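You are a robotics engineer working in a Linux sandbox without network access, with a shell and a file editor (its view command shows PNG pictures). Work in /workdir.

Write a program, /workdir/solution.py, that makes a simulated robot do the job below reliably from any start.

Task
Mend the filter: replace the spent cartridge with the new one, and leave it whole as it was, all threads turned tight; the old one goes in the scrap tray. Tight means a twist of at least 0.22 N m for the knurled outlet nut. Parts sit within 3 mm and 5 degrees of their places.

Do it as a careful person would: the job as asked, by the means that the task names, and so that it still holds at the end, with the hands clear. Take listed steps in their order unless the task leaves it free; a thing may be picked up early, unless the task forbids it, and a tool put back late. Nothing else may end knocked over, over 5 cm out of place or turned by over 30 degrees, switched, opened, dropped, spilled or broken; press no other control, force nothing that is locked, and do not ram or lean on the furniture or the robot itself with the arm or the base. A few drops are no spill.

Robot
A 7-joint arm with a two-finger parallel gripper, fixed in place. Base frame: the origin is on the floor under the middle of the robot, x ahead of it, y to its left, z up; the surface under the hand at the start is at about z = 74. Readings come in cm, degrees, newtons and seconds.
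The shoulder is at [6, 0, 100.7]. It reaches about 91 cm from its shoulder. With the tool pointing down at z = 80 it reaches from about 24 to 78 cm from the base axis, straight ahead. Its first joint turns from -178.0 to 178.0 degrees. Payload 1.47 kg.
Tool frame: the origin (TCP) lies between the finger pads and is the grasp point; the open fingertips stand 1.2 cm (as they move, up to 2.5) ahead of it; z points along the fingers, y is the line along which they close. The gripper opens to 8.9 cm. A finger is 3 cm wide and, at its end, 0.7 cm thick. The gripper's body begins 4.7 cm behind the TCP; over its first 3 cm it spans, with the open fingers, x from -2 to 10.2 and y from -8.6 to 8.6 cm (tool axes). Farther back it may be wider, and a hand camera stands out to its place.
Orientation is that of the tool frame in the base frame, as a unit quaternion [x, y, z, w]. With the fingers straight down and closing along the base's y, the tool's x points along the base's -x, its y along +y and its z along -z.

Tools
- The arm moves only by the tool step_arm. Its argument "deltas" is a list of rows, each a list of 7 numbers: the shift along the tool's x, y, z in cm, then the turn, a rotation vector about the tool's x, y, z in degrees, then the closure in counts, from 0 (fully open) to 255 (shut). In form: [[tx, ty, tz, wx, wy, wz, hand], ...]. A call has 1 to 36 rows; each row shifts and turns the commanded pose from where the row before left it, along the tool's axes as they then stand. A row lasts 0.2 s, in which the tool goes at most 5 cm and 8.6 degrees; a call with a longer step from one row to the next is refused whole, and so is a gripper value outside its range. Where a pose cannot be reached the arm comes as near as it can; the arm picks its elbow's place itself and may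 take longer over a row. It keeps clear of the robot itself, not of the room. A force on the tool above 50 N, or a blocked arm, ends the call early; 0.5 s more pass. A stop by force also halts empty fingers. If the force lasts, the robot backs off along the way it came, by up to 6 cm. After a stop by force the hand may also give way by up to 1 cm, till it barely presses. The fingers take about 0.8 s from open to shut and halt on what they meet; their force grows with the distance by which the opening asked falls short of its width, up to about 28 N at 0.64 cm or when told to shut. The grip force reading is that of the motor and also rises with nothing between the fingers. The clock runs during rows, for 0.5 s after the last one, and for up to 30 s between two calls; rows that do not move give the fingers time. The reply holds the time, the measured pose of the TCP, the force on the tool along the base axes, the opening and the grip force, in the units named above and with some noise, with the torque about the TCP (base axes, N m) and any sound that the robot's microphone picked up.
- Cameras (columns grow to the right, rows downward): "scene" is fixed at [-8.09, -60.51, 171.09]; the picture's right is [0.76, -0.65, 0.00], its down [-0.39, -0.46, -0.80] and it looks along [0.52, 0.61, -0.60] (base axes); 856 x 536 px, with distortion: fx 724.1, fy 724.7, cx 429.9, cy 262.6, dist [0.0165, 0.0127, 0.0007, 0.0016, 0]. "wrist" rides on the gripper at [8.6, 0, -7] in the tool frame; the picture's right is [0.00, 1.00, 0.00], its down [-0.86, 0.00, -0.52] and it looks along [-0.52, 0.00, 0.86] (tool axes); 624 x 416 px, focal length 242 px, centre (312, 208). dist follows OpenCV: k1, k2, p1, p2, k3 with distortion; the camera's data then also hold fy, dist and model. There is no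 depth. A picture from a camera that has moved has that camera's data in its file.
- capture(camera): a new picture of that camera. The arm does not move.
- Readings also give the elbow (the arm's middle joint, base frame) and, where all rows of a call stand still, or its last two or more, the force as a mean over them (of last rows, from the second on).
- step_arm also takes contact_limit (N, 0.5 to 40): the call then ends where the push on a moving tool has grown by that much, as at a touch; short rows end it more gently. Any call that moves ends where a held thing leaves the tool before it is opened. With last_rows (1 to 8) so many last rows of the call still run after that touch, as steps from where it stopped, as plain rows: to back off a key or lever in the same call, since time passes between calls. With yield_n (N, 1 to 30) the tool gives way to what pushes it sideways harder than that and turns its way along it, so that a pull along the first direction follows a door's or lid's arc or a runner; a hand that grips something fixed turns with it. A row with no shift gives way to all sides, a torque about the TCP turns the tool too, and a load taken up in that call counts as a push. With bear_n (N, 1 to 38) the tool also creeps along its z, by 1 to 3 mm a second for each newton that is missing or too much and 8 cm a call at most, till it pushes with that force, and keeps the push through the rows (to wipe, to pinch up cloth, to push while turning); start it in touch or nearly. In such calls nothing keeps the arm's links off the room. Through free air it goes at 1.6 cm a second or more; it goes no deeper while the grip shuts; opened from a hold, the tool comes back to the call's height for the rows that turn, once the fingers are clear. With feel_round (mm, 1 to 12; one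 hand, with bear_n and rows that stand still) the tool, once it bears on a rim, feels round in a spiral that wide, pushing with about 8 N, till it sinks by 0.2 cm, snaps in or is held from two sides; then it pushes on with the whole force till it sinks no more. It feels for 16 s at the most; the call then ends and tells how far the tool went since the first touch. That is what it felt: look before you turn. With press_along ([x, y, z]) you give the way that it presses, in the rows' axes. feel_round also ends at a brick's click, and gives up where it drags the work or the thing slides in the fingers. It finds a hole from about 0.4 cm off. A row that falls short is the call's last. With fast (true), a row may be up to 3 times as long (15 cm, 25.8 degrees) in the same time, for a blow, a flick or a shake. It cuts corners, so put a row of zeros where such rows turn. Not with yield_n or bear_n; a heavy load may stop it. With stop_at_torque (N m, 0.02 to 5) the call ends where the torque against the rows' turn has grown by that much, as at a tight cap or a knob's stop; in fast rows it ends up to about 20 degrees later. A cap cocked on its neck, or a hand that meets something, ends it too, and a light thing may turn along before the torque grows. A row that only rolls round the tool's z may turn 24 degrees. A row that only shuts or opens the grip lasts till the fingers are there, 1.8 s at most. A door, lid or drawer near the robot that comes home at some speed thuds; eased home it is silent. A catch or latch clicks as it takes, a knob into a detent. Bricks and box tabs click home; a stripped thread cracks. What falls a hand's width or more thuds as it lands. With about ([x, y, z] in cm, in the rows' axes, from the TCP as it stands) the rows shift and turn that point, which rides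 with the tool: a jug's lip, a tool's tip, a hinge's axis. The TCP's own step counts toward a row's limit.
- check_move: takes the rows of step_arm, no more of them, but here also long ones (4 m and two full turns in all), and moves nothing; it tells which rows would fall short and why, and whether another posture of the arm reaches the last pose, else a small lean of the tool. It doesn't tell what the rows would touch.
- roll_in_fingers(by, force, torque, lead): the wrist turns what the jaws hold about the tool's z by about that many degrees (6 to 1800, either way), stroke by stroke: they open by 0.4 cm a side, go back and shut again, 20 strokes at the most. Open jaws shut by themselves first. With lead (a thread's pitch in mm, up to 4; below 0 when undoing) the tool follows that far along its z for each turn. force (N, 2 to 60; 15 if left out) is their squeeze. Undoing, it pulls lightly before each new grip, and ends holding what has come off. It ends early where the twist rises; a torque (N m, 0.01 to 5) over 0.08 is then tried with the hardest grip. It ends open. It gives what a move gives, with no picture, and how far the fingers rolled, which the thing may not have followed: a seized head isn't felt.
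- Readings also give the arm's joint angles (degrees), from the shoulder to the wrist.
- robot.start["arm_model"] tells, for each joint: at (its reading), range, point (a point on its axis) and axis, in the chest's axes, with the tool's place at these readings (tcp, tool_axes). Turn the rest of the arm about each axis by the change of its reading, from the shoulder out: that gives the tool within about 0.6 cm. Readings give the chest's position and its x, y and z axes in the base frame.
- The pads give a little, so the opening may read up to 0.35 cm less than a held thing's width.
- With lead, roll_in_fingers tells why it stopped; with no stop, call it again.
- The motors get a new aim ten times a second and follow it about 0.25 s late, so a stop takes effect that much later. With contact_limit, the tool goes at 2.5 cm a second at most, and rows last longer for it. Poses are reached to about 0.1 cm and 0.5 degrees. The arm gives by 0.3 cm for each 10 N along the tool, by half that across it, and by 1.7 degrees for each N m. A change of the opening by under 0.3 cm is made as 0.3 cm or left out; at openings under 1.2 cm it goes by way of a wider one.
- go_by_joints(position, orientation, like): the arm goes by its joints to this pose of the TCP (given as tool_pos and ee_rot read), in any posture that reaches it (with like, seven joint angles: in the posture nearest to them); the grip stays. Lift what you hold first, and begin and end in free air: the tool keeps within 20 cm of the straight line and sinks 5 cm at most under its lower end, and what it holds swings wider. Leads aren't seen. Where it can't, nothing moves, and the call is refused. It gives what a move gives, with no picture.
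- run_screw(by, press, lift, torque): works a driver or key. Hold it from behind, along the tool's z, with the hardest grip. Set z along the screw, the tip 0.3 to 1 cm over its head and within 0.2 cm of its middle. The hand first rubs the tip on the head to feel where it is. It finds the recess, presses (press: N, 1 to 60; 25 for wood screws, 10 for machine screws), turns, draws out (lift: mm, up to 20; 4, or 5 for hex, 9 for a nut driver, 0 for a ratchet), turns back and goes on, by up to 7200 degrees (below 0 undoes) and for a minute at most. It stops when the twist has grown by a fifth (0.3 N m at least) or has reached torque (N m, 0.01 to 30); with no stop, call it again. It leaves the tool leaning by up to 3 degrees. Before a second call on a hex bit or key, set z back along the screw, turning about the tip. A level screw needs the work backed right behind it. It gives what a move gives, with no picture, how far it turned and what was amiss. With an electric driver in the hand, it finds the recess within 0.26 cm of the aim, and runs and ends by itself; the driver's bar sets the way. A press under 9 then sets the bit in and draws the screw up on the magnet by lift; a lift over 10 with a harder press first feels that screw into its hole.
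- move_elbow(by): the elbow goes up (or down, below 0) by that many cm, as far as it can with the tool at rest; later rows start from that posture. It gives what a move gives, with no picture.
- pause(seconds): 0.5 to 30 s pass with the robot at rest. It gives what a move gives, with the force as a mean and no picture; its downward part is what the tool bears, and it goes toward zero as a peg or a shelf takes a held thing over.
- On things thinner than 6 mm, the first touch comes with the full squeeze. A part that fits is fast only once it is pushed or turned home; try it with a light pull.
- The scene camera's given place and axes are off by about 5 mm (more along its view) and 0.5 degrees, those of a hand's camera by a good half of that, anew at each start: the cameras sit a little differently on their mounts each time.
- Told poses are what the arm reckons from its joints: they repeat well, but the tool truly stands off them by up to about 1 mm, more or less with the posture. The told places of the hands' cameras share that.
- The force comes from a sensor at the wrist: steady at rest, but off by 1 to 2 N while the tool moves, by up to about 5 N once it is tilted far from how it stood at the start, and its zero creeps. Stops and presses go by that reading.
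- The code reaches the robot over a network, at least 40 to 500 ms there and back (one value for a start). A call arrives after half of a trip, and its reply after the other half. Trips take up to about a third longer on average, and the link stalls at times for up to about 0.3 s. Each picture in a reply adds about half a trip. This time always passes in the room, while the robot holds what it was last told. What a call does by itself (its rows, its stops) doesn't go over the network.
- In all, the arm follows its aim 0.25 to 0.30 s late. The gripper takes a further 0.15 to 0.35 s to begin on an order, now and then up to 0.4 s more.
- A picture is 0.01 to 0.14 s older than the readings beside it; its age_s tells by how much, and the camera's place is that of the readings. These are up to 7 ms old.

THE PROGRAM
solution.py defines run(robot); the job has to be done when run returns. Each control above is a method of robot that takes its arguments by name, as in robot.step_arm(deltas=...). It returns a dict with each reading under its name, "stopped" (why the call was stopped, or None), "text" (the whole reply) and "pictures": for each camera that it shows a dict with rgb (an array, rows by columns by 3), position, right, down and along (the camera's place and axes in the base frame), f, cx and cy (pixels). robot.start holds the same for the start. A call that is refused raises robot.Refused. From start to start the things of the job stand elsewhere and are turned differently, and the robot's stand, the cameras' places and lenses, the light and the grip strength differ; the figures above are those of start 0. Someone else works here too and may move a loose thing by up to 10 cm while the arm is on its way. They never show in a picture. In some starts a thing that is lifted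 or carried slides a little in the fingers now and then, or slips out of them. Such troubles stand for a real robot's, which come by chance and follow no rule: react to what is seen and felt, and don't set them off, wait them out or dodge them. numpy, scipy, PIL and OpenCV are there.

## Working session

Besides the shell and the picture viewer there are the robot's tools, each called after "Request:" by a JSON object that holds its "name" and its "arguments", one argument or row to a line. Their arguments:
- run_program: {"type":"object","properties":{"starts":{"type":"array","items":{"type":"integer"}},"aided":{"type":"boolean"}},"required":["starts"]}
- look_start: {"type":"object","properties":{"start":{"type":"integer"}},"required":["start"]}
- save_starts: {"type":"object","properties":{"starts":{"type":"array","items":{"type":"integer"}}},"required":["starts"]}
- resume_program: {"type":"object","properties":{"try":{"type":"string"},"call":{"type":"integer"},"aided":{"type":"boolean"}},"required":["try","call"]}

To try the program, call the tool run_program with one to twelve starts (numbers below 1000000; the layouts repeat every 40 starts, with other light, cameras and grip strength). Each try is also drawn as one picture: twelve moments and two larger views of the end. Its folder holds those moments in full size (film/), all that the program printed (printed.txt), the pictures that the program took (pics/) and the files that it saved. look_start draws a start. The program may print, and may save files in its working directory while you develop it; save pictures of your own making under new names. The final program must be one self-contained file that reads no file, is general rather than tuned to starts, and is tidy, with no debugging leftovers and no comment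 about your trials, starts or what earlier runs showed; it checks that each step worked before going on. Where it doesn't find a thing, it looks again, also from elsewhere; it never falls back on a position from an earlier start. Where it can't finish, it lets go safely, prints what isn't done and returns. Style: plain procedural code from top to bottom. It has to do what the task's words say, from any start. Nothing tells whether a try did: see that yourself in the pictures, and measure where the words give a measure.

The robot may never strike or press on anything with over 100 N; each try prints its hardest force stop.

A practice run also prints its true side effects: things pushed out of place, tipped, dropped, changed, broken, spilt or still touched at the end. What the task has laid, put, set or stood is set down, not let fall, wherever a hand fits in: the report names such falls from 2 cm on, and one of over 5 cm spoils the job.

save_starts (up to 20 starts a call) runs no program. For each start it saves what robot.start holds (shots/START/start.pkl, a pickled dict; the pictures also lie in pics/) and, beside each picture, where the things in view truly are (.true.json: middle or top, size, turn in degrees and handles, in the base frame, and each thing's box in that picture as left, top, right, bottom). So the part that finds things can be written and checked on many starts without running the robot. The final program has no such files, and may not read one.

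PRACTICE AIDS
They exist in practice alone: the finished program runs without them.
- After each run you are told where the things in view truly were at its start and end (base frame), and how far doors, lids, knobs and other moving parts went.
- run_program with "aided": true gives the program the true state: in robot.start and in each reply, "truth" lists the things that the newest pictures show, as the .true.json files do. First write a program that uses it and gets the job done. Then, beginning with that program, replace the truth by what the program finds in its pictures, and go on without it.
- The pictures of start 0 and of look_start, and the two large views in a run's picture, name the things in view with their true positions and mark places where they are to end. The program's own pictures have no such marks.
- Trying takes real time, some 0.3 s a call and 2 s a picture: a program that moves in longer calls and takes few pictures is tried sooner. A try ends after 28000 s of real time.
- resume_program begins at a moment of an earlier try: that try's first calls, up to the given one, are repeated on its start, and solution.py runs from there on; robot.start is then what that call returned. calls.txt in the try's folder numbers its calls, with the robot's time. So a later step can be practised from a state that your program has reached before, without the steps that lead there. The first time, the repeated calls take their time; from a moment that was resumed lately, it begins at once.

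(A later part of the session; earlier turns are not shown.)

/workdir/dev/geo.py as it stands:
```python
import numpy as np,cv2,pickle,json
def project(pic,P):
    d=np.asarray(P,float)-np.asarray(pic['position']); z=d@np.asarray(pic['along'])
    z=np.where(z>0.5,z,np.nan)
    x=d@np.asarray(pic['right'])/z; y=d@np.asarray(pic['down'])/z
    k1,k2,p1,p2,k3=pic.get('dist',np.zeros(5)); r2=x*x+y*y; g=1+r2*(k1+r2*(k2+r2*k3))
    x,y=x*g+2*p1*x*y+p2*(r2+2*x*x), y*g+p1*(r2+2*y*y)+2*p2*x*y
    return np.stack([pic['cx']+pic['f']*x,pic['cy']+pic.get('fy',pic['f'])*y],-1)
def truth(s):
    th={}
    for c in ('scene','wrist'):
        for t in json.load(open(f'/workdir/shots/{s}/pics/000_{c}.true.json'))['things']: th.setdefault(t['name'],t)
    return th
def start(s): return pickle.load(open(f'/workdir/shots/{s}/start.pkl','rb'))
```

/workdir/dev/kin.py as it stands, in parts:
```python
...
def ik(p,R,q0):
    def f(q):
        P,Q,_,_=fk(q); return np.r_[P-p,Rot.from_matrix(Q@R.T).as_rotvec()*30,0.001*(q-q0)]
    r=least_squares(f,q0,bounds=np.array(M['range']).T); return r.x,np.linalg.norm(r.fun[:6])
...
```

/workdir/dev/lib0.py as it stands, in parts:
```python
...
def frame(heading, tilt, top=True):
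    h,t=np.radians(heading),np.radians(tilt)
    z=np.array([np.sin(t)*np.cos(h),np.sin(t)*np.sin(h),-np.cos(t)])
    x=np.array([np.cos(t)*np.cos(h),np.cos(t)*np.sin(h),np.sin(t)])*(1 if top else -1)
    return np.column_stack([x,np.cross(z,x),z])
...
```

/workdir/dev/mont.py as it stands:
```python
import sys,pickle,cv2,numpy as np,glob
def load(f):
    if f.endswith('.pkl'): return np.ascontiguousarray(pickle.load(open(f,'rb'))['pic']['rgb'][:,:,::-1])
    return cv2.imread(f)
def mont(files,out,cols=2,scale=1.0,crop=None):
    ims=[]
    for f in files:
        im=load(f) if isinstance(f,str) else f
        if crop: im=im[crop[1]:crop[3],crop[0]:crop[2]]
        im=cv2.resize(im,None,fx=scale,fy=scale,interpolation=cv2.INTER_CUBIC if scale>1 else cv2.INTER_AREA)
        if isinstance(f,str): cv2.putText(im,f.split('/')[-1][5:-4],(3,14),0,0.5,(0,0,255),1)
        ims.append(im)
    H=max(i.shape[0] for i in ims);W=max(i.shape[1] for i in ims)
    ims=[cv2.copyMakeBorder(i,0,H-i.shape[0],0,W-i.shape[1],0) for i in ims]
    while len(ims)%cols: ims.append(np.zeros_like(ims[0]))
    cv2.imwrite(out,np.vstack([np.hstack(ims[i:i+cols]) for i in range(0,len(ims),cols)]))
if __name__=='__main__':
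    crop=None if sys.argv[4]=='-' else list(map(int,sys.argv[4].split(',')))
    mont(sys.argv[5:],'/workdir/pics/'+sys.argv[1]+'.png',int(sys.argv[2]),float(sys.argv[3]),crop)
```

View /workdir/pics/a.png

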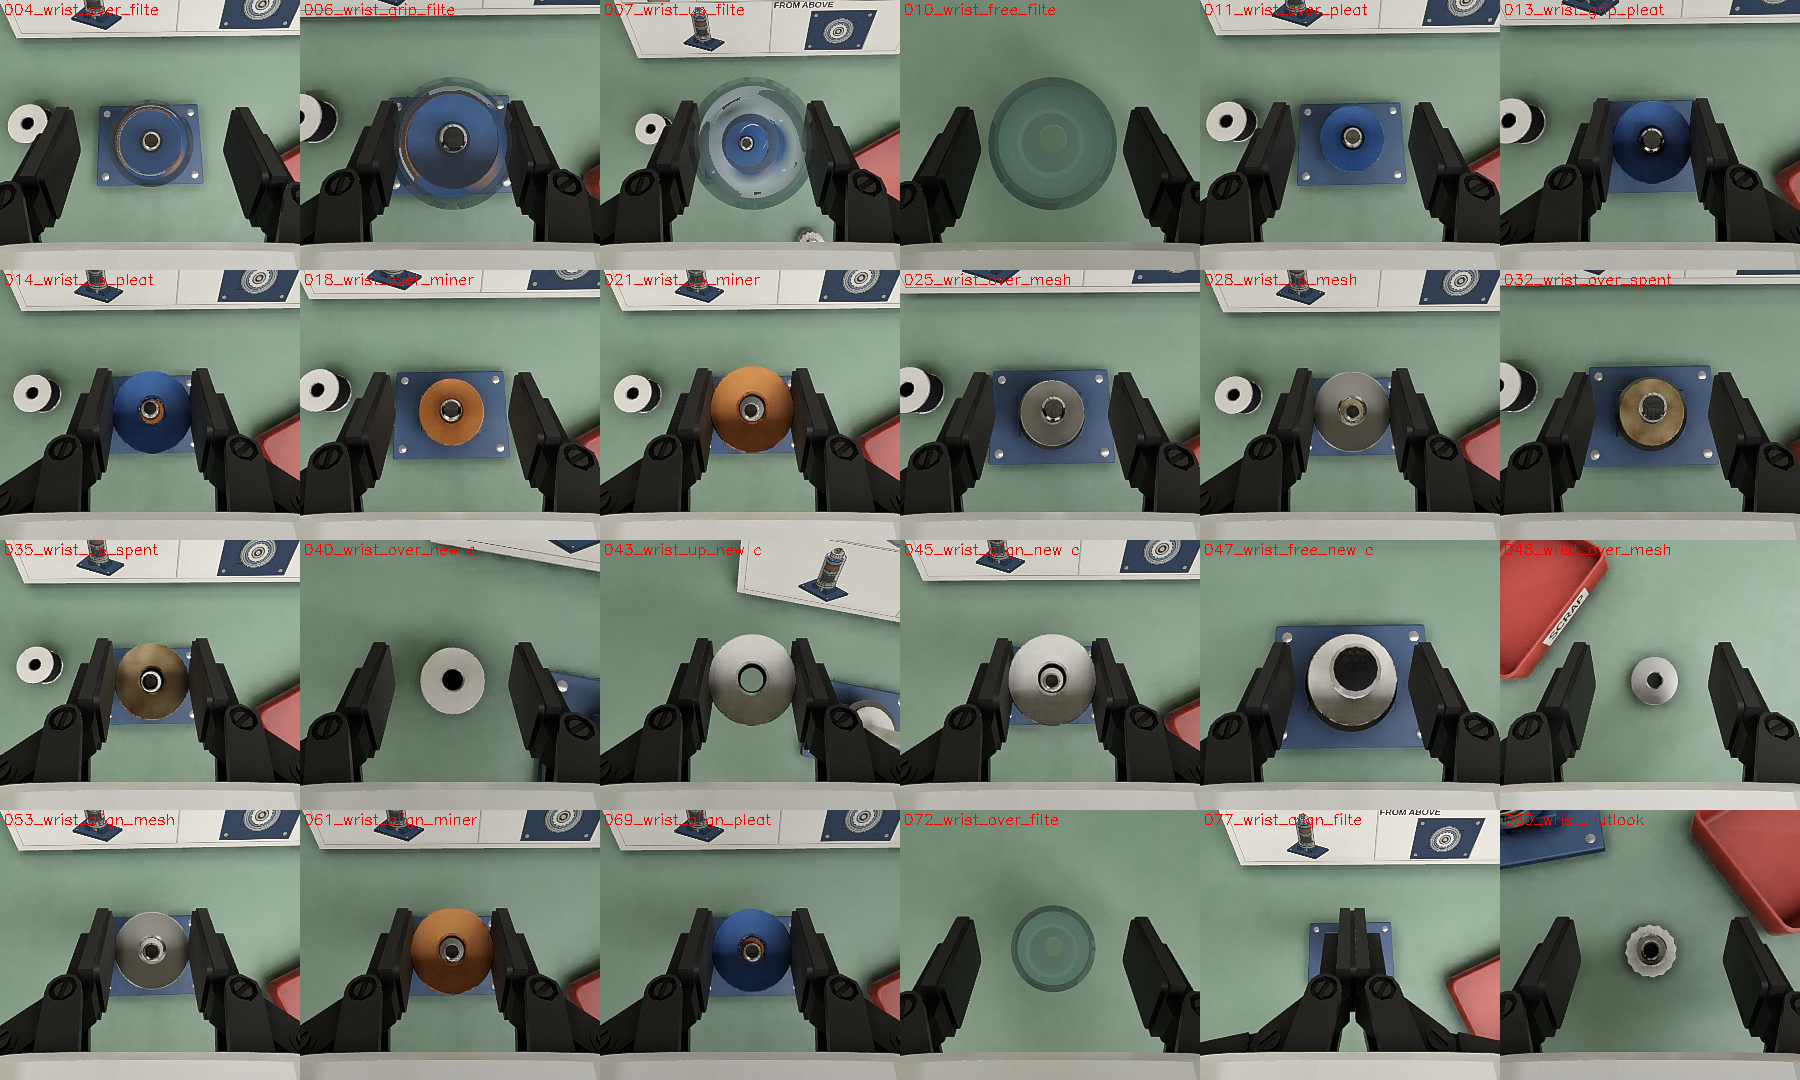

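```bash
cd /workdir/dev; cat > ls_fallen.py <<'E'
import pickle,glob,numpy as np
N={'knurl':'knurled outlet nut','filte':'filter housing','pleat':'pleated ring','miner':'mineral ring','mesh ':'mesh ring','spent':'spent cartridge'}
for f in sorted(glob.glob('../runs/010_*/snap_*near_*')):
    d=pickle.load(open(f,'rb')); t=d['truth'][N[f[-9:-4]]]; F=d['truth'].get('filter base',{})
    print(f[12:],t.get('centre'),t.get('yaw'),t.get('tilt'),np.round(d['pic']['position'],1))
print(d['truth'].keys()); print(t); print(d['pic'].keys())
E
python3 ls_fallen.py; cat ../tab.txt | head -45
```

```text
start0/snap_012_wrist_near_knurl.pkl [66.0, 19.0, 90.1] 76.0 0 [ 66.1  19.1 105. ]
start0/snap_020_wrist_near_filte.pkl [66.0, 19.0, 83.0] -97.0 0 [ 66.1  19.1 105. ]
start0/snap_028_wrist_near_pleat.pkl [65.9, 19.1, 86.5] -91.0 0 [ 66.   19.1 105.1]
start0/snap_036_wrist_near_miner.pkl [66.1, 19.0, 84.6] -93.0 0 [ 66.1  19.  105. ]
start0/snap_044_wrist_near_mesh .pkl [46.5, -1.8, 74.6] -118.0 0 [46.6 -1.8 97. ]
start0/snap_052_wrist_near_spent.pkl [54.2, 40.7, 75.8] -38.0 0 [ 54.3  40.9 105. ]
start11/snap_012_wrist_near_knurl.pkl [63.6, -36.8, 90.1] 16.0 0 [ 63.6 -36.8 105. ]
start11/snap_020_wrist_near_filte.pkl [63.7, -36.8, 83.0] -132.0 0 [ 63.8 -36.8 105.1]
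start11/snap_028_wrist_near_pleat.pkl [63.7, -36.8, 86.5] -135.0 0 [ 63.8 -36.7 105.1]
start11/snap_036_wrist_near_miner.pkl [63.7, -36.8, 84.6] -135.0 0 [ 64.2 -36.8 105.2]
start11/snap_044_wrist_near_mesh .pkl [63.7, -36.8, 82.8] -135.0 0 [ 63.8 -36.7 105.1]
start11/snap_052_wrist_near_spent.pkl [63.7, -36.8, 80.4] -135.0 0 [ 63.8 -36.8 105.1]
start14/snap_012_wrist_near_knurl.pkl [71.0, 14.0, 90.1] 71.0 0 [ 71.   14.  105.1]
start14/snap_020_wrist_near_filte.pkl [53.8, 24.2, 76.7] -87.0 90 [ 53.9  24.2 105.1]
start14/snap_028_wrist_near_pleat.pkl [59.1, -1.1, 76.1] -136.0 90 [59.2 -1.1 97. ]
start14/snap_036_wrist_near_miner.pkl [44.0, 20.8, 75.1] -43.0 0 [ 44.2  20.7 105. ]
start14/snap_049_wrist_near_spent.pkl [55.4, 37.1, 89.5] -59.0 50 [ 51.   33.4 105.7]
start15/snap_012_wrist_near_knurl.pkl [71.0, 14.0, 90.1] 70.0 0 [ 71.1  13.9 105. ]
start15/snap_020_wrist_near_filte.pkl [56.6, 25.8, 76.7] -98.0 90 [ 56.8  25.8 105. ]
start15/snap_028_wrist_near_pleat.pkl [43.6, 20.8, 74.8] 108.0 180 [ 43.9  20.8 105.1]
start15/snap_036_wrist_near_miner.pkl [49.1, -2.8, 75.1] -86.0 0 [49.4 -2.8 97.1]
start15/snap_044_wrist_near_mesh .pkl [54.3, 37.4, 74.6] -98.0 0 [ 43.8  36.4 103.1]
start15/snap_052_wrist_near_spent.pkl [71.0, 14.1, 80.4] -91.0 0 [ 13.7   8.8 149.7]
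start25/snap_012_wrist_near_knurl.pkl [66.0, -21.0, 90.1] 84.0 0 [ 66.  -21.  105.1]
start25/snap_020_wrist_near_filte.pkl [57.4, -3.9, 79.1] -80.0 0 [ 57.6  -3.9 105.1]
start25/snap_028_wrist_near_pleat.pkl [46.8, -28.4, 86.1] -94.0 73 [ 47.  -28.5  97. ]
start25/snap_036_wrist_near_miner.pkl [66.1, -21.0, 84.6] -89.0 0 [ 66.3 -21.  105. ]
start25/snap_044_wrist_near_mesh .pkl [66.1, -21.0, 82.8] -89.0 0 [ 66.4 -20.9 105. ]
start25/snap_052_wrist_near_spent.pkl [66.1, -21.0, 80.4] -89.0 0 [ 66.4 -21.  105. ]
start34/snap_012_wrist_near_knurl.pkl [54.5, -0.9, 75.1] -171.0 0 [ 54.4  -0.9 105.1]
start34/snap_020_wrist_near_filte.pkl [43.7, 46.2, 76.7] -72.0 90 [ 43.6  46.3 105. ]
start34/snap_028_wrist_near_pleat.pkl [53.2, -12.9, 74.8] -73.0 0 [ 52.6 -13.1  89.8]
start34/snap_036_wrist_near_miner.pkl [47.6, 15.2, 75.1] -97.0 0 [46.8 14.8 92.2]
start34/snap_049_wrist_near_spent.pkl [55.2, 26.5, 75.8] -49.0 0 [ 52.3  25.1 102.8]
start42/snap_012_wrist_near_knurl.pkl [66.0, 9.0, 90.1] 66.0 0 [ 66.1   9.  105.1]
start42/snap_020_wrist_near_filte.pkl [51.2, 19.5, 79.1] -97.0 0 [ 51.2  19.7 105. ]
start42/snap_033_wrist_near_miner.pkl [66.1, 9.1, 84.6] -90.0 0 [ 66.2   9.3 105. ]
start42/snap_041_wrist_near_mesh .pkl [66.1, 9.1, 82.8] -90.0 0 [ 66.3   9.3 105. ]
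start42/snap_049_wrist_near_spent.pkl [66.1, 9.1, 80.4] -90.0 0 [ 66.4   9.2 104.9]
start59/snap_012_wrist_near_knurl.pkl [66.0, 19.0, 90.1] 76.0 0 [ 66.   19.1 105.1]
start59/snap_020_wrist_near_filte.pkl [66.0, 19.0, 83.0] -83.0 0 [ 66.   19.1 105. ]
start59/snap_028_wrist_near_pleat.pkl [66.1, 19.0, 86.5] -51.0 0 [64.4 14.2 96.6]
start59/snap_036_wrist_near_miner.pkl [52.6, 37.6, 75.1] 170.0 0 [49.  49.7 97.2]
start59/snap_044_wrist_near_mesh .pkl [66.0, 19.0, 82.8] -161.0 0 [ 66.   19.1 105.1]
start59/snap_052_wrist_near_spent.pkl [51.2, -8.9, 75.8] 169.0 0 [ 51.2  -8.8 105. ]
dict_keys(['new cartridge', 'mesh ring', 'mineral ring', 'pleated ring', 'filter housing', 'knurled outlet nut', 'spent cartridge', 'scrap tray', 'shower filter leaflet'])
{'name': 'spent cartridge', 'centre': [51.2, -8.9, 75.8], 'size': [4.1, 4.1, 3.6], 'yaw': 169.0, 'tilt': 0, 'foot_top_z': [74.0, 77.6]}
dict_keys(['position', 'right', 'down', 'along', 'f', 'cx', 'cy', 'age_s', 'rgb'])
0 tool [39.14, -0.34, 115.1] [0.001, 1.0, 0.001, 0.0] cam [ -8.09 -60.51 171.09] 724.1 (536, 856, 3) 242.2 (416, 624, 3) [0.01, 0.01, 100.72]
     scrap tray [70.1, -9.9, 74.4] [13.4, 10.4] -115.0 None
     new cartridge [59.2, 47.5, 75.8] [4.1, 4.1, 3.6] 4.0 [74.0, 77.6]
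     spent cartridge [66.0, 19.0, 80.4] [4.1, 4.1, 3.6] -90.0 [78.6, 82.2]
     mesh ring [66.0, 19.0, 82.8] [4.1, 4.1, 1.3] -90.0 [82.2, 83.5]
     filter housing [66.0, 19.0, 83.0] [5.5, 5.5, 10.2] -90.0 [77.9, 88.1]
     mineral ring [66.0, 19.0, 84.6] [4.1, 4.1, 2.2] -90.0 [83.5, 85.7]
     pleated ring [66.0, 19.0, 86.5] [4.1, 4.1, 1.7] -90.0 [85.7, 87.4]
     knurled outlet nut [66.0, 19.0, 89.3] [3.5, 3.5, 2.3] -90.0 [88.1, 90.4]
1 tool [29.72, 11.89, 118.03] [-0.001, 1.0, 0.0, 0.0] cam [  3.56 -36.23 139.44] 724.1 (536, 856, 3) 242.2 (416, 624, 3) [-0.01, 0.0, 100.72]
     scrap tray [70.5, -3.3, 74.4] [13.4, 10.4] -121.0 None
     new cartridge [63.5, 32.8, 75.8] [4.1, 4.1, 3.6] 59.0 [74.0, 77.6]
     spent cartridge [71.0, 19.0, 80.4] [4.1, 4.1, 3.6] -90.0 [78.6, 82.2]
     mesh ring [71.0, 19.0, 82.8] [4.1, 4.1, 1.3] -90.0 [82.2, 83.5]
     filter housing [71.0, 19.0, 83.0] [5.5, 5.5, 10.2] -90.0 [77.9, 88.1]
     mineral ring [71.0, 19.0, 84.6] [4.1, 4.1, 2.2] -90.0 [83.5, 85.7]
     pleated ring [71.0, 19.0, 86.5] [4.1, 4.1, 1.7] -90.0 [85.7, 87.4]
     knurled outlet nut [71.0, 19.0, 89.3] [3.5, 3.5, 2.3] -90.0 [88.1, 90.4]
2 tool [36.65, -15.02, 117.78] [0.0, 1.0, 0.0, 0.0] cam [ 27.24  45.06 163.83] 679.4 (536, 856, 3) 242.2 (416, 624, 3) [-0.01, 0.0, 100.71]
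     scrap tray [55.7, -16.3, 74.4] [13.4, 10.4] -85.0 None
     new cartridge [57.7, 30.1, 75.8] [4.1, 4.1, 3.6] 140.0 [74.0, 77.6]
     spent cartridge [66.0, 9.0, 80.4] [4.1, 4.1, 3.6] -90.0 [78.6, 82.2]
     mesh ring [66.0, 9.0, 82.8] [4.1, 4.1, 1.3] -90.0 [82.2, 83.5]
     filter housing [66.0, 9.0, 83.0] [5.5, 5.5, 10.2] -90.0 [77.9, 88.1]
     mineral ring [66.0, 9.0, 84.6] [4.1, 4.1, 2.2] -90.0 [83.5, 85.7]
     pleated ring [66.0, 9.0, 86.5] [4.1, 4.1, 1.7] -90.0 [85.7, 87.4]
     knurled outlet nut [66.0, 9.0, 89.3] [3.5, 3.5, 2.3] -90.0 [88.1, 90.4]
3 tool [46.29, -22.99, 110.66] [0.0, 1.0, 0.0, 0.0] cam [ 18.34  65.68 145.64] 615.2 (536, 856, 3) 242.2 (416, 624, 3) [0.01, 0.0, 100.71]
     scrap tray [69.5, -10.5, 74.4] [13.4, 10.4] -54.0 None
     new cartridge [52.9, 33.8, 75.8] [4.1, 4.1, 3.6] -52.0 [74.0, 77.6]
     spent cartridge [66.0, 14.0, 80.4] [4.1, 4.1, 3.6] -90.0 [78.6, 82.2]
     mesh ring [66.0, 14.0, 82.8] [4.1, 4.1, 1.3] -90.0 [82.2, 83.5]
     filter housing [66.0, 14.0, 83.0] [5.5, 5.5, 10.2] -90.0 [77.9, 88.1]
     mineral ring [66.0, 14.0, 84.6] [4.1, 4.1, 2.2] -90.0 [83.5, 85.7]
     pleated ring [66.0, 14.0, 86.5] [4.1, 4.1, 1.7] -90.0 [85.7, 87.4]
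     knurled outlet nut [66.0, 14.0, 89.3] [3.5, 3.5, 2.3] -90.0 [88.1, 90.4]
4 tool [34.26, 38.36, 116.17] [0.0, 1.0, 0.0, 0.0] cam [ 21.   -48.41 147.19] 702.4 (536, 856, 3) 242.2 (416, 624, 3) [0.02, -0.0, 100.7]
     scrap tray [72.4, -10.0, 74.4] [13.4, 10.4] -103.0 None
     new cartridge [66.4, 45.4, 75.8] [4.1, 4.1, 3.6] -115.0 [74.0, 77.6]
     spent cartridge [66.0, 19.0, 80.4] [4.1, 4.1, 3.6] -90.0 [78.6, 82.2]
     mesh ring [66.0, 19.0, 82.8] [4.1, 4.1, 1.3] -90.0 [82.2, 83.5]
     filter housing [66.0, 19.0, 83.0] [5.5, 5.5, 10.2] -90.0 [77.9, 88.1]
     mineral ring [66.0, 19.0, 84.6] [4.1, 4.1, 2.2] -90.0 [83.5, 85.7]
     pleated ring [66.0, 19.0, 86.5] [4.1, 4.1, 1.7] -90.0 [85.7, 87.4]
     knurled outlet nut [66.0, 19.0, 89.3] [3.5, 3.5, 2.3] -90.0 [88.1, 90.4]
```

```bash
cd /workdir/dev; R=../runs/010_start; python3 mont.py a 5 1.3 172,140,452,380 ${R}14/snap_020* ${R}14/snap_021* ${R}15/snap_020* ${R}34/snap_020* ${R}34/snap_021* ${R}14/snap_028* ${R}14/snap_029* ${R}14/snap_027* ${R}25/snap_020* ${R}25/snap_021* ${R}34/snap_012* ${R}34/snap_013* ${R}0/snap_044* ${R}0/snap_045* ${R}0/snap_052* ${R}0/snap_053* ${R}15/snap_028* ${R}15/snap_029* ${R}15/snap_036* ${R}15/snap_037*; python3 - <<'E'
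import sys; sys.path.insert(0,'.')
from geo import *
import numpy as np
for s in range(40):
    t=truth(s); F=np.array(t['filter housing']['centre'][:2]) if 'filter housing' in t else None
    def rel(n):
        if n not in t or F is None: return None
        p=np.array(t[n].get('centre',t[n].get('top'))[:2]); h=np.arctan2(F[1],F[0]-6); d=p-F
        return (round(d[0]*np.cos(h)+d[1]*np.sin(h)),round(-d[0]*np.sin(h)+d[1]*np.cos(h)),round(np.hypot(p[0]-6,p[1])))
    print(s,F,round(np.hypot(F[0]-6,F[1])),'new',rel('new cartridge'),'tray',rel('scrap tray'),'card',rel('shower filter leaflet'))
E
```

```text
0 [66. 19.] 63 new (2, 29, 71) tray (-5, -29, 65) card None
1 [71. 19.] 68 new (-3, 15, 66) tray (-7, -21, 65) card None
2 [66.  9.] 61 new (-5, 22, 60) tray (-14, -23, 52) card None
3 [66. 14.] 62 new (-8, 22, 58) tray (-2, -25, 64) card None
4 [66. 19.] 63 new (8, 25, 76) tray (-3, -30, 67) card None
5 [71.  4.] 65 new (6, 28, 77) tray (-6, -16, 61) card None
6 [66. 19.] 63 new (3, 14, 68) tray (-12, -28, 58) card None
7 [66. -1.] 60 new (2, 13, 63) tray (-5, -21, 59) card None
8 [66. -1.] 60 new (6, 34, 75) tray (-5, -30, 63) card None
9 [66. 19.] 63 new (-4, 18, 62) tray (-13, -18, 53) card None
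10 [66.  9.] 61 new (-13, -3, 48) tray (-8, -24, 57) card None
11 [ 63.6 -36.8] 68 new (-8, 10, 61) tray (-7, -20, 64) card None
12 [66. 19.] 63 new (5, 15, 69) tray (-14, -20, 53) card None
13 [71. 14.] 66 new (9, 9, 76) tray (0, -15, 68) card None
14 [71. 14.] 66 new (8, 11, 75) tray (-14, -27, 59) card None
15 [71. 14.] 66 new (4, 27, 75) tray (-6, -21, 64) card None
16 [71.  4.] 65 new (4, 14, 71) tray (-3, -31, 69) card None
17 [66.  9.] 61 new (-3, 15, 59) tray (-6, -31, 63) card None
18 [66. 14.] 62 new (-3, 11, 59) tray (-5, -29, 64) card None
19 [66. 19.] 63 new (5, 13, 69) tray (-13, -11, 51) card None
20 [ 14. -61.] 62 new (5, 10, 67) tray (4, -15, 67) card None
21 [66.  9.] 61 new (-12, 5, 49) tray (-14, -24, 52) card None
22 [71.  4.] 65 new (6, 14, 72) tray (-8, -16, 60) card None
23 [66. -1.] 60 new (-15, 13, 47) tray (-13, -17, 50) card None
24 [66.  9.] 61 new (12, 9, 73) tray (-1, -18, 62) card None
25 [ 66. -21.] 64 new (-6, 34, 67) tray (-1, -27, 69) card None
26 [ 66. -21.] 64 new (-1, 29, 69) tray (-3, -18, 63) card None
27 [66. -1.] 60 new (-12, 16, 51) tray (-4, -28, 63) card None
28 [66. -1.] 60 new (4, 16, 66) tray (0, -16, 62) card None
29 [66. 19.] 63 new (-10, 19, 56) tray (-15, -23, 54) card None
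30 [66. -1.] 60 new (11, 0, 71) tray (1, -25, 66) card None
31 [66.  9.] 61 new (8, 18, 71) tray (-3, -26, 63) card None
32 [ 60.1 -40.3] 67 new (-11, -2, 56) tray (-8, -18, 62) card None
33 [71.  9.] 66 new (3, 22, 72) tray (-7, -18, 61) card None
34 [71.  4.] 65 new (-3, 14, 64) tray (-11, -28, 61) card None
35 [66. -1.] 60 new (11, 15, 73) tray (1, -31, 69) card None
36 [66.  9.] 61 new (-15, 13, 47) tray (7, -27, 73) card None
37 [66. 19.] 63 new (2, 12, 66) tray (-5, -18, 61) card None
38 [ 66. -21.] 64 new (5, 27, 74) tray (-1, -27, 68) card None
39 [66.  9.] 61 new (9, 18, 72) tray (-8, -24, 58) card None
```

View /workdir/pics/a.png

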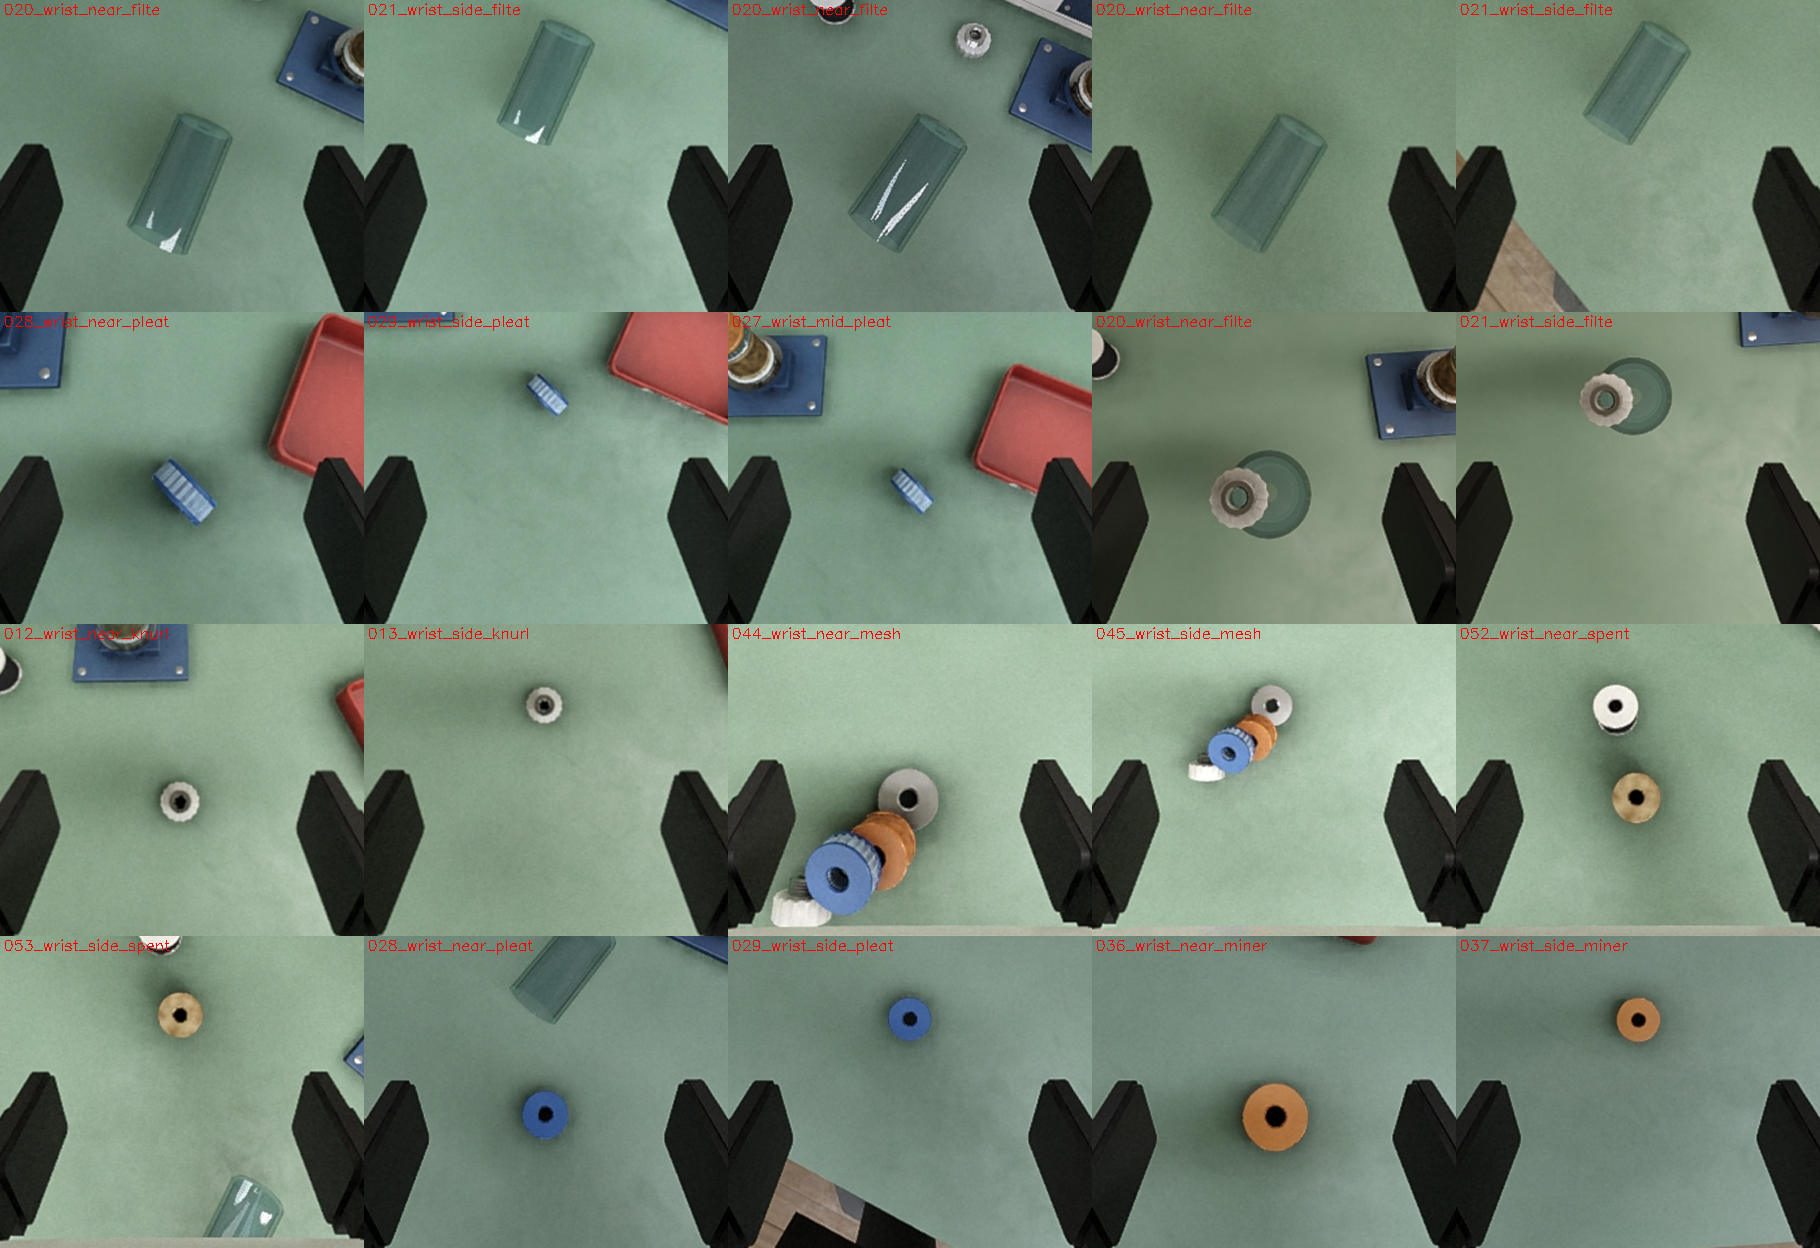

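```bash
cd /workdir/dev; python3 - <<'E'
import pickle,glob,numpy as np
for f in sorted(glob.glob('../runs/007_start7/snap_*'))[4:84:3]:
    d=pickle.load(open(f,'rb')); s=d['state']; print(f[24:-4].ljust(26),np.round(s['tool_pos']),np.round(s['joint angles']).astype(int))
from kin import *
print(np.array(M['range']).tolist())
for tilt in (47,30,0):
  for r in (45,52,60,68,76):
    print(tilt,r,[ (z,np.round(ik(np.array([6+r,0,z]),frame(0,tilt),np.array([0,20,0,120,0,-20,0.]))[0][[1,3,5]]).astype(int).tolist()) for z in (77,85,93,100,108)])
E
```

```text
004_wrist_over_filte       [65. -1. 93.] [  9  12 -13 135 -14 -14  14]
007_wrist_up_filte         [ 65.  -1. 100.] [ -3   2   1 133  -6  -2   5]
010_wrist_free_filte       [54. 39. 83.] [ 65  34 -36 127 -35 -30  43]
013_wrist_grip_pleat       [65. -1. 89.] [ -29   20   23  115 -134    1  124]
016_wrist_down_pleat       [53.  7. 77.] [ 106  -54 -110  145 -150   39  104]
019_wrist_at_miner         [65. -1. 86.] [ 110  -46 -111  123 -122   26   87]
022_wrist_carry_miner      [50. 17. 93.] [  86  -30  -72  146 -108   17   84]
025_wrist_over_mesh        [65. -1. 88.] [ 110  -41 -111  123 -119   23   88]
028_wrist_up_mesh          [65. -1. 94.] [ 105  -33 -106  124 -104   19   78]
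031_wrist_free_mesh        [ 45. -27.  77.] [  64  -51 -112  144 -151   37  108]
034_wrist_grip_spent       [65. -1. 82.] [ 115  -48 -117  122 -132   27   96]
037_wrist_down_spent       [ 60. -21.  78.] [  97  -52 -121  122 -141   29  103]
040_wrist_over_new c       [68. 12. 82.] [ 132  -52 -120  114 -127   26   91]
043_wrist_up_new c         [68. 12. 94.] [ 125  -35 -113  117  -96   20   71]
046_wrist_down_new c       [65. -1. 82.] [ 116  -47 -119  121 -131   25   97]
049_wrist_at_mesh          [ 45. -27.  77.] [ 124  -16 -160  139 -173   22  168]
052_wrist_carry_mesh       [66. -1. 99.] [  43   21  -61  107 -117  -26  124]
055_wrist_free_mesh        [66. -1. 91.] [ 34  21 -49 126 -64 -21  66]
058_wrist_grip_miner       [50. 17. 77.] [ 71  51 -56 152 -25 -60  48]
061_wrist_align_miner      [65. -1. 93.] [ 21  14 -33 129 -56 -15  54]
064_wrist_over_pleat       [53.  7. 80.] [ 59  39 -57 154 -27 -53  41]
067_wrist_up_pleat         [53.  7. 93.] [ 122   14 -127  154  -57  -23   53]
070_wrist_down_pleat       [65. -1. 90.] [ 27  19 -38 132 -44 -21  45]
073_wrist_at_filte         [54. 39. 83.] [ 61  33 -31 127 -33 -29  38]
076_wrist_carry_filte      [ 65.  -1. 100.] [ -6   2   6 133   1  -2  -1]
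079_wrist_free_filte       [65. -1. 92.] [  7  13 -12 135 -16 -16  15]
082_wrist_nutheld          [53. -9. 95.] [  5   3 -16 117   1  60   0]
[[-175.0, 175.0], [-116.0, 118.0], [-175.0, 175.0], [-3.0, 181.0], [-175.0, 175.0], [-95.0, 178.0], [-175.0, 175.0]]
47 45 [(77, [30, 158, -56]), (85, [8, 164, -39]), (93, [-13, 164, -18]), (100, [-27, 160, -1]), (108, [-35, 151, 16])]
47 52 [(77, [33, 146, -46]), (85, [15, 150, -33]), (93, [-1, 151, -17]), (100, [-11, 147, -3]), (108, [-19, 140, 12])]
47 60 [(77, [39, 130, -36]), (85, [24, 134, -25]), (93, [12, 134, -13]), (100, [3, 131, -1]), (108, [-4, 125, 12])]
47 68 [(77, [46, 112, -25]), (85, [34, 116, -17]), (93, [24, 116, -7]), (100, [17, 113, 3]), (108, [11, 107, 15])]
47 76 [(77, [57, 90, -13]), (85, [46, 94, -7]), (93, [37, 94, 2]), (100, [31, 91, 11]), (108, [27, 84, 22])]
30 45 [(77, [17, 155, -22]), (85, [-2, 156, -5]), (93, [-16, 153, 13]), (100, [-24, 146, 27]), (108, [-27, 136, 41])]
30 52 [(77, [23, 141, -15]), (85, [9, 142, -1]), (93, [-2, 139, 13]), (100, [-9, 134, 26]), (108, [-13, 124, 39])]
30 60 [(77, [32, 124, -6]), (85, [21, 125, 5]), (93, [11, 122, 17]), (100, [5, 117, 28]), (108, [2, 108, 40])]
30 68 [(77, [42, 104, 4]), (85, [33, 105, 13]), (93, [25, 102, 23]), (100, [20, 97, 33]), (108, [18, 87, 45])]
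30 76 [(77, [56, 79, 16]), (85, [47, 80, 23]), (93, [41, 77, 33]), (100, [38, 70, 42]), (108, [39, 56, 56])]
0 45 [(77, [17, 133, 30]), (85, [6, 131, 43]), (93, [-1, 125, 56]), (100, [-5, 117, 68]), (108, [-6, 105, 81])]
0 52 [(77, [27, 117, 37]), (85, [18, 115, 48]), (93, [11, 109, 59]), (100, [9, 101, 70]), (108, [8, 88, 83])]
0 60 [(77, [39, 95, 45]), (85, [32, 93, 55]), (93, [27, 87, 66]), (100, [25, 78, 77]), (108, [28, 61, 91])]
0 68 [(77, [56, 66, 59]), (85, [50, 63, 68]), (93, [48, 53, 79]), (100, [58, 24, 99]), (108, [52, 23, 102])]
0 76 [(77, [79, 23, 74]), (85, [73, 23, 81]), (93, [66, 23, 86]), (100, [61, 23, 89]), (108, [55, 23, 92])]
```

```bash
cd /workdir/dev; cat > col.py <<'E'
import pickle,glob,numpy as np,cv2
from geo import *
np.set_printoptions(precision=2,suppress=True,linewidth=150)
def tones(rgb):
    L=np.log(cv2.GaussianBlur(rgb.astype(np.float32),(0,0),0.7)+8)
    T=np.dstack([L[...,0]-L[...,1],L[...,2]-L[...,1],L[...,1]])
    g=(T[...,0]+T[...,1]<-0.2)&(T[...,0]<-0.05)&(T[...,1]<-0.02)&(T[...,2]>4.2)
    m=np.median(T[g],0); return T-m,m,g.mean()
if __name__=='__main__':
  for cam in ('scene','wrist'):
    out=[]
    for s in range(40):
        d=start(s); pic=d['pictures'][cam]; T,m,fr=tones(pic['rgb']); t=truth(s)
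        c=np.array(t['new cartridge']['centre']); a=np.linspace(0,6.28,16)
        P=c+np.c_[1.3*np.cos(a),1.3*np.sin(a),np.full(16,1.8)]; q=project(pic,P)
        ok=np.all(np.isfinite(q)) and (q>0).all() and (q<T.shape[1::-1]).all()
        w=np.median(T[q[:,1].astype(int),q[:,0].astype(int)],0) if ok else [np.nan]*3
        out.append([*m,fr,*w])
    out=np.array(out); print(cam); print(np.nanpercentile(out,[0,10,50,90,100],axis=0))
  acc={}
  for f in sorted(glob.glob('../runs/0*/snap_*wrist*')):
    tag=f.split('wrist_')[1][:-4]
    if tag.split('_')[0] not in('over','at','grip','near','mid','rod','free','side','nutlook'): continue
    d=pickle.load(open(f,'rb')); pic=d['pic']; T,m,fr=tones(pic['rgb'])
    for n,t in d['truth'].items():
        if n[:5]!=tag[-5:] or t.get('tilt') not in(0,180): continue
        c=np.array(t['centre']); h=t['size'][2]; a=np.linspace(0,6.28,24)
        if c[2]-h/2>75 and '007' not in f and 'start34' not in f: continue
        P=c+np.c_[1.35*np.cos(a),1.35*np.sin(a),np.full(24,h/2)]; q=project(pic,P)
        if not(np.all(np.isfinite(q)) and (q>0).all() and (q<T.shape[1::-1]).all()): continue
        acc.setdefault((n,c[2]-h/2>75),[]).append(np.median(T[q[:,1].astype(int),q[:,0].astype(int)],0))
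  for k,v in sorted(acc.items()): print(k,len(v),*np.percentile(v,[5,50,95],axis=0).T)
E
python3 col.py; R=../runs/010_start; python3 mont.py a 4 4 252,220,372,340 ${R}14/snap_020* ${R}15/snap_020* ${R}34/snap_020* ${R}42/snap_020* ${R}34/snap_012*  ${R}34/snap_003* ${R}34/snap_051* ${R}34/snap_014*
```

```text
scene
[[-0.23 -0.25  4.91  0.29 -0.02 -0.   -0.45]
 [-0.18 -0.2   5.01  0.33  0.03  0.01 -0.18]
 [-0.15 -0.16  5.13  0.39  0.15  0.11 -0.03]
 [-0.12 -0.12  5.18  0.46  0.17  0.12  0.32]
 [-0.09 -0.08  5.24  0.51  0.18  0.15  0.42]]
wrist
[[-0.2  -0.24  4.97  0.31  0.   -0.01 -1.4 ]
 [-0.18 -0.19  5.04  0.44  0.14  0.08 -0.72]
 [-0.15 -0.15  5.12  0.55  0.15  0.11  0.27]
 [-0.12 -0.13  5.21  0.67  0.17  0.13  0.34]
 [-0.07 -0.09  5.32  0.7   0.18  0.15  0.39]]
('filter housing', np.False_) 10 [-0.08 -0.06 -0.05] [0.04 0.04 0.06] [-0.22 -0.2  -0.13]
('filter housing', np.True_) 5 [-0.1  -0.1  -0.07] [0.44 0.45 0.45] [-0.63 -0.49 -0.41]
('knurled outlet nut', np.False_) 3 [0.15 0.16 0.16] [0.1 0.1 0.1] [0.1  0.13 0.15]
('mesh ring', np.False_) 10 [0.15 0.16 0.19] [0.07 0.1  0.11] [-0.29 -0.14  0.1 ]
('mesh ring', np.True_) 6 [0.17 0.19 0.19] [0.04 0.04 0.09] [-0.56 -0.37 -0.22]
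('mineral ring', np.False_) 15 [-0.09  0.55  0.6 ] [-0.46 -0.38  0.44] [-0.47 -0.16 -0.07]
('mineral ring', np.True_) 6 [0.59 0.63 0.66] [-0.5  -0.41 -0.38] [-0.74 -0.51 -0.36]
('new cartridge', np.False_) 3 [0.19 0.19 0.19] [0.09 0.09 0.09] [-0.11  0.11  0.17]
('new cartridge', np.True_) 1 [0.19 0.19 0.19] [0.05 0.05 0.05] [-0.51 -0.51 -0.51]
('pleated ring', np.False_) 10 [-0.29 -0.21 -0.18] [0.49 0.54 0.59] [-0.71 -0.41 -0.26]
('pleated ring', np.True_) 6 [-0.29 -0.23 -0.19] [0.57 0.61 0.63] [-1.24 -0.96 -0.63]
('spent cartridge', np.False_) 9 [0.25 0.28 0.29] [-0.15 -0.12 -0.11] [-0.09 -0.01  0.05]
('spent cartridge', np.True_) 4 [0.3  0.31 0.32] [-0.18 -0.16 -0.14] [-1.24 -0.65 -0.17]
```

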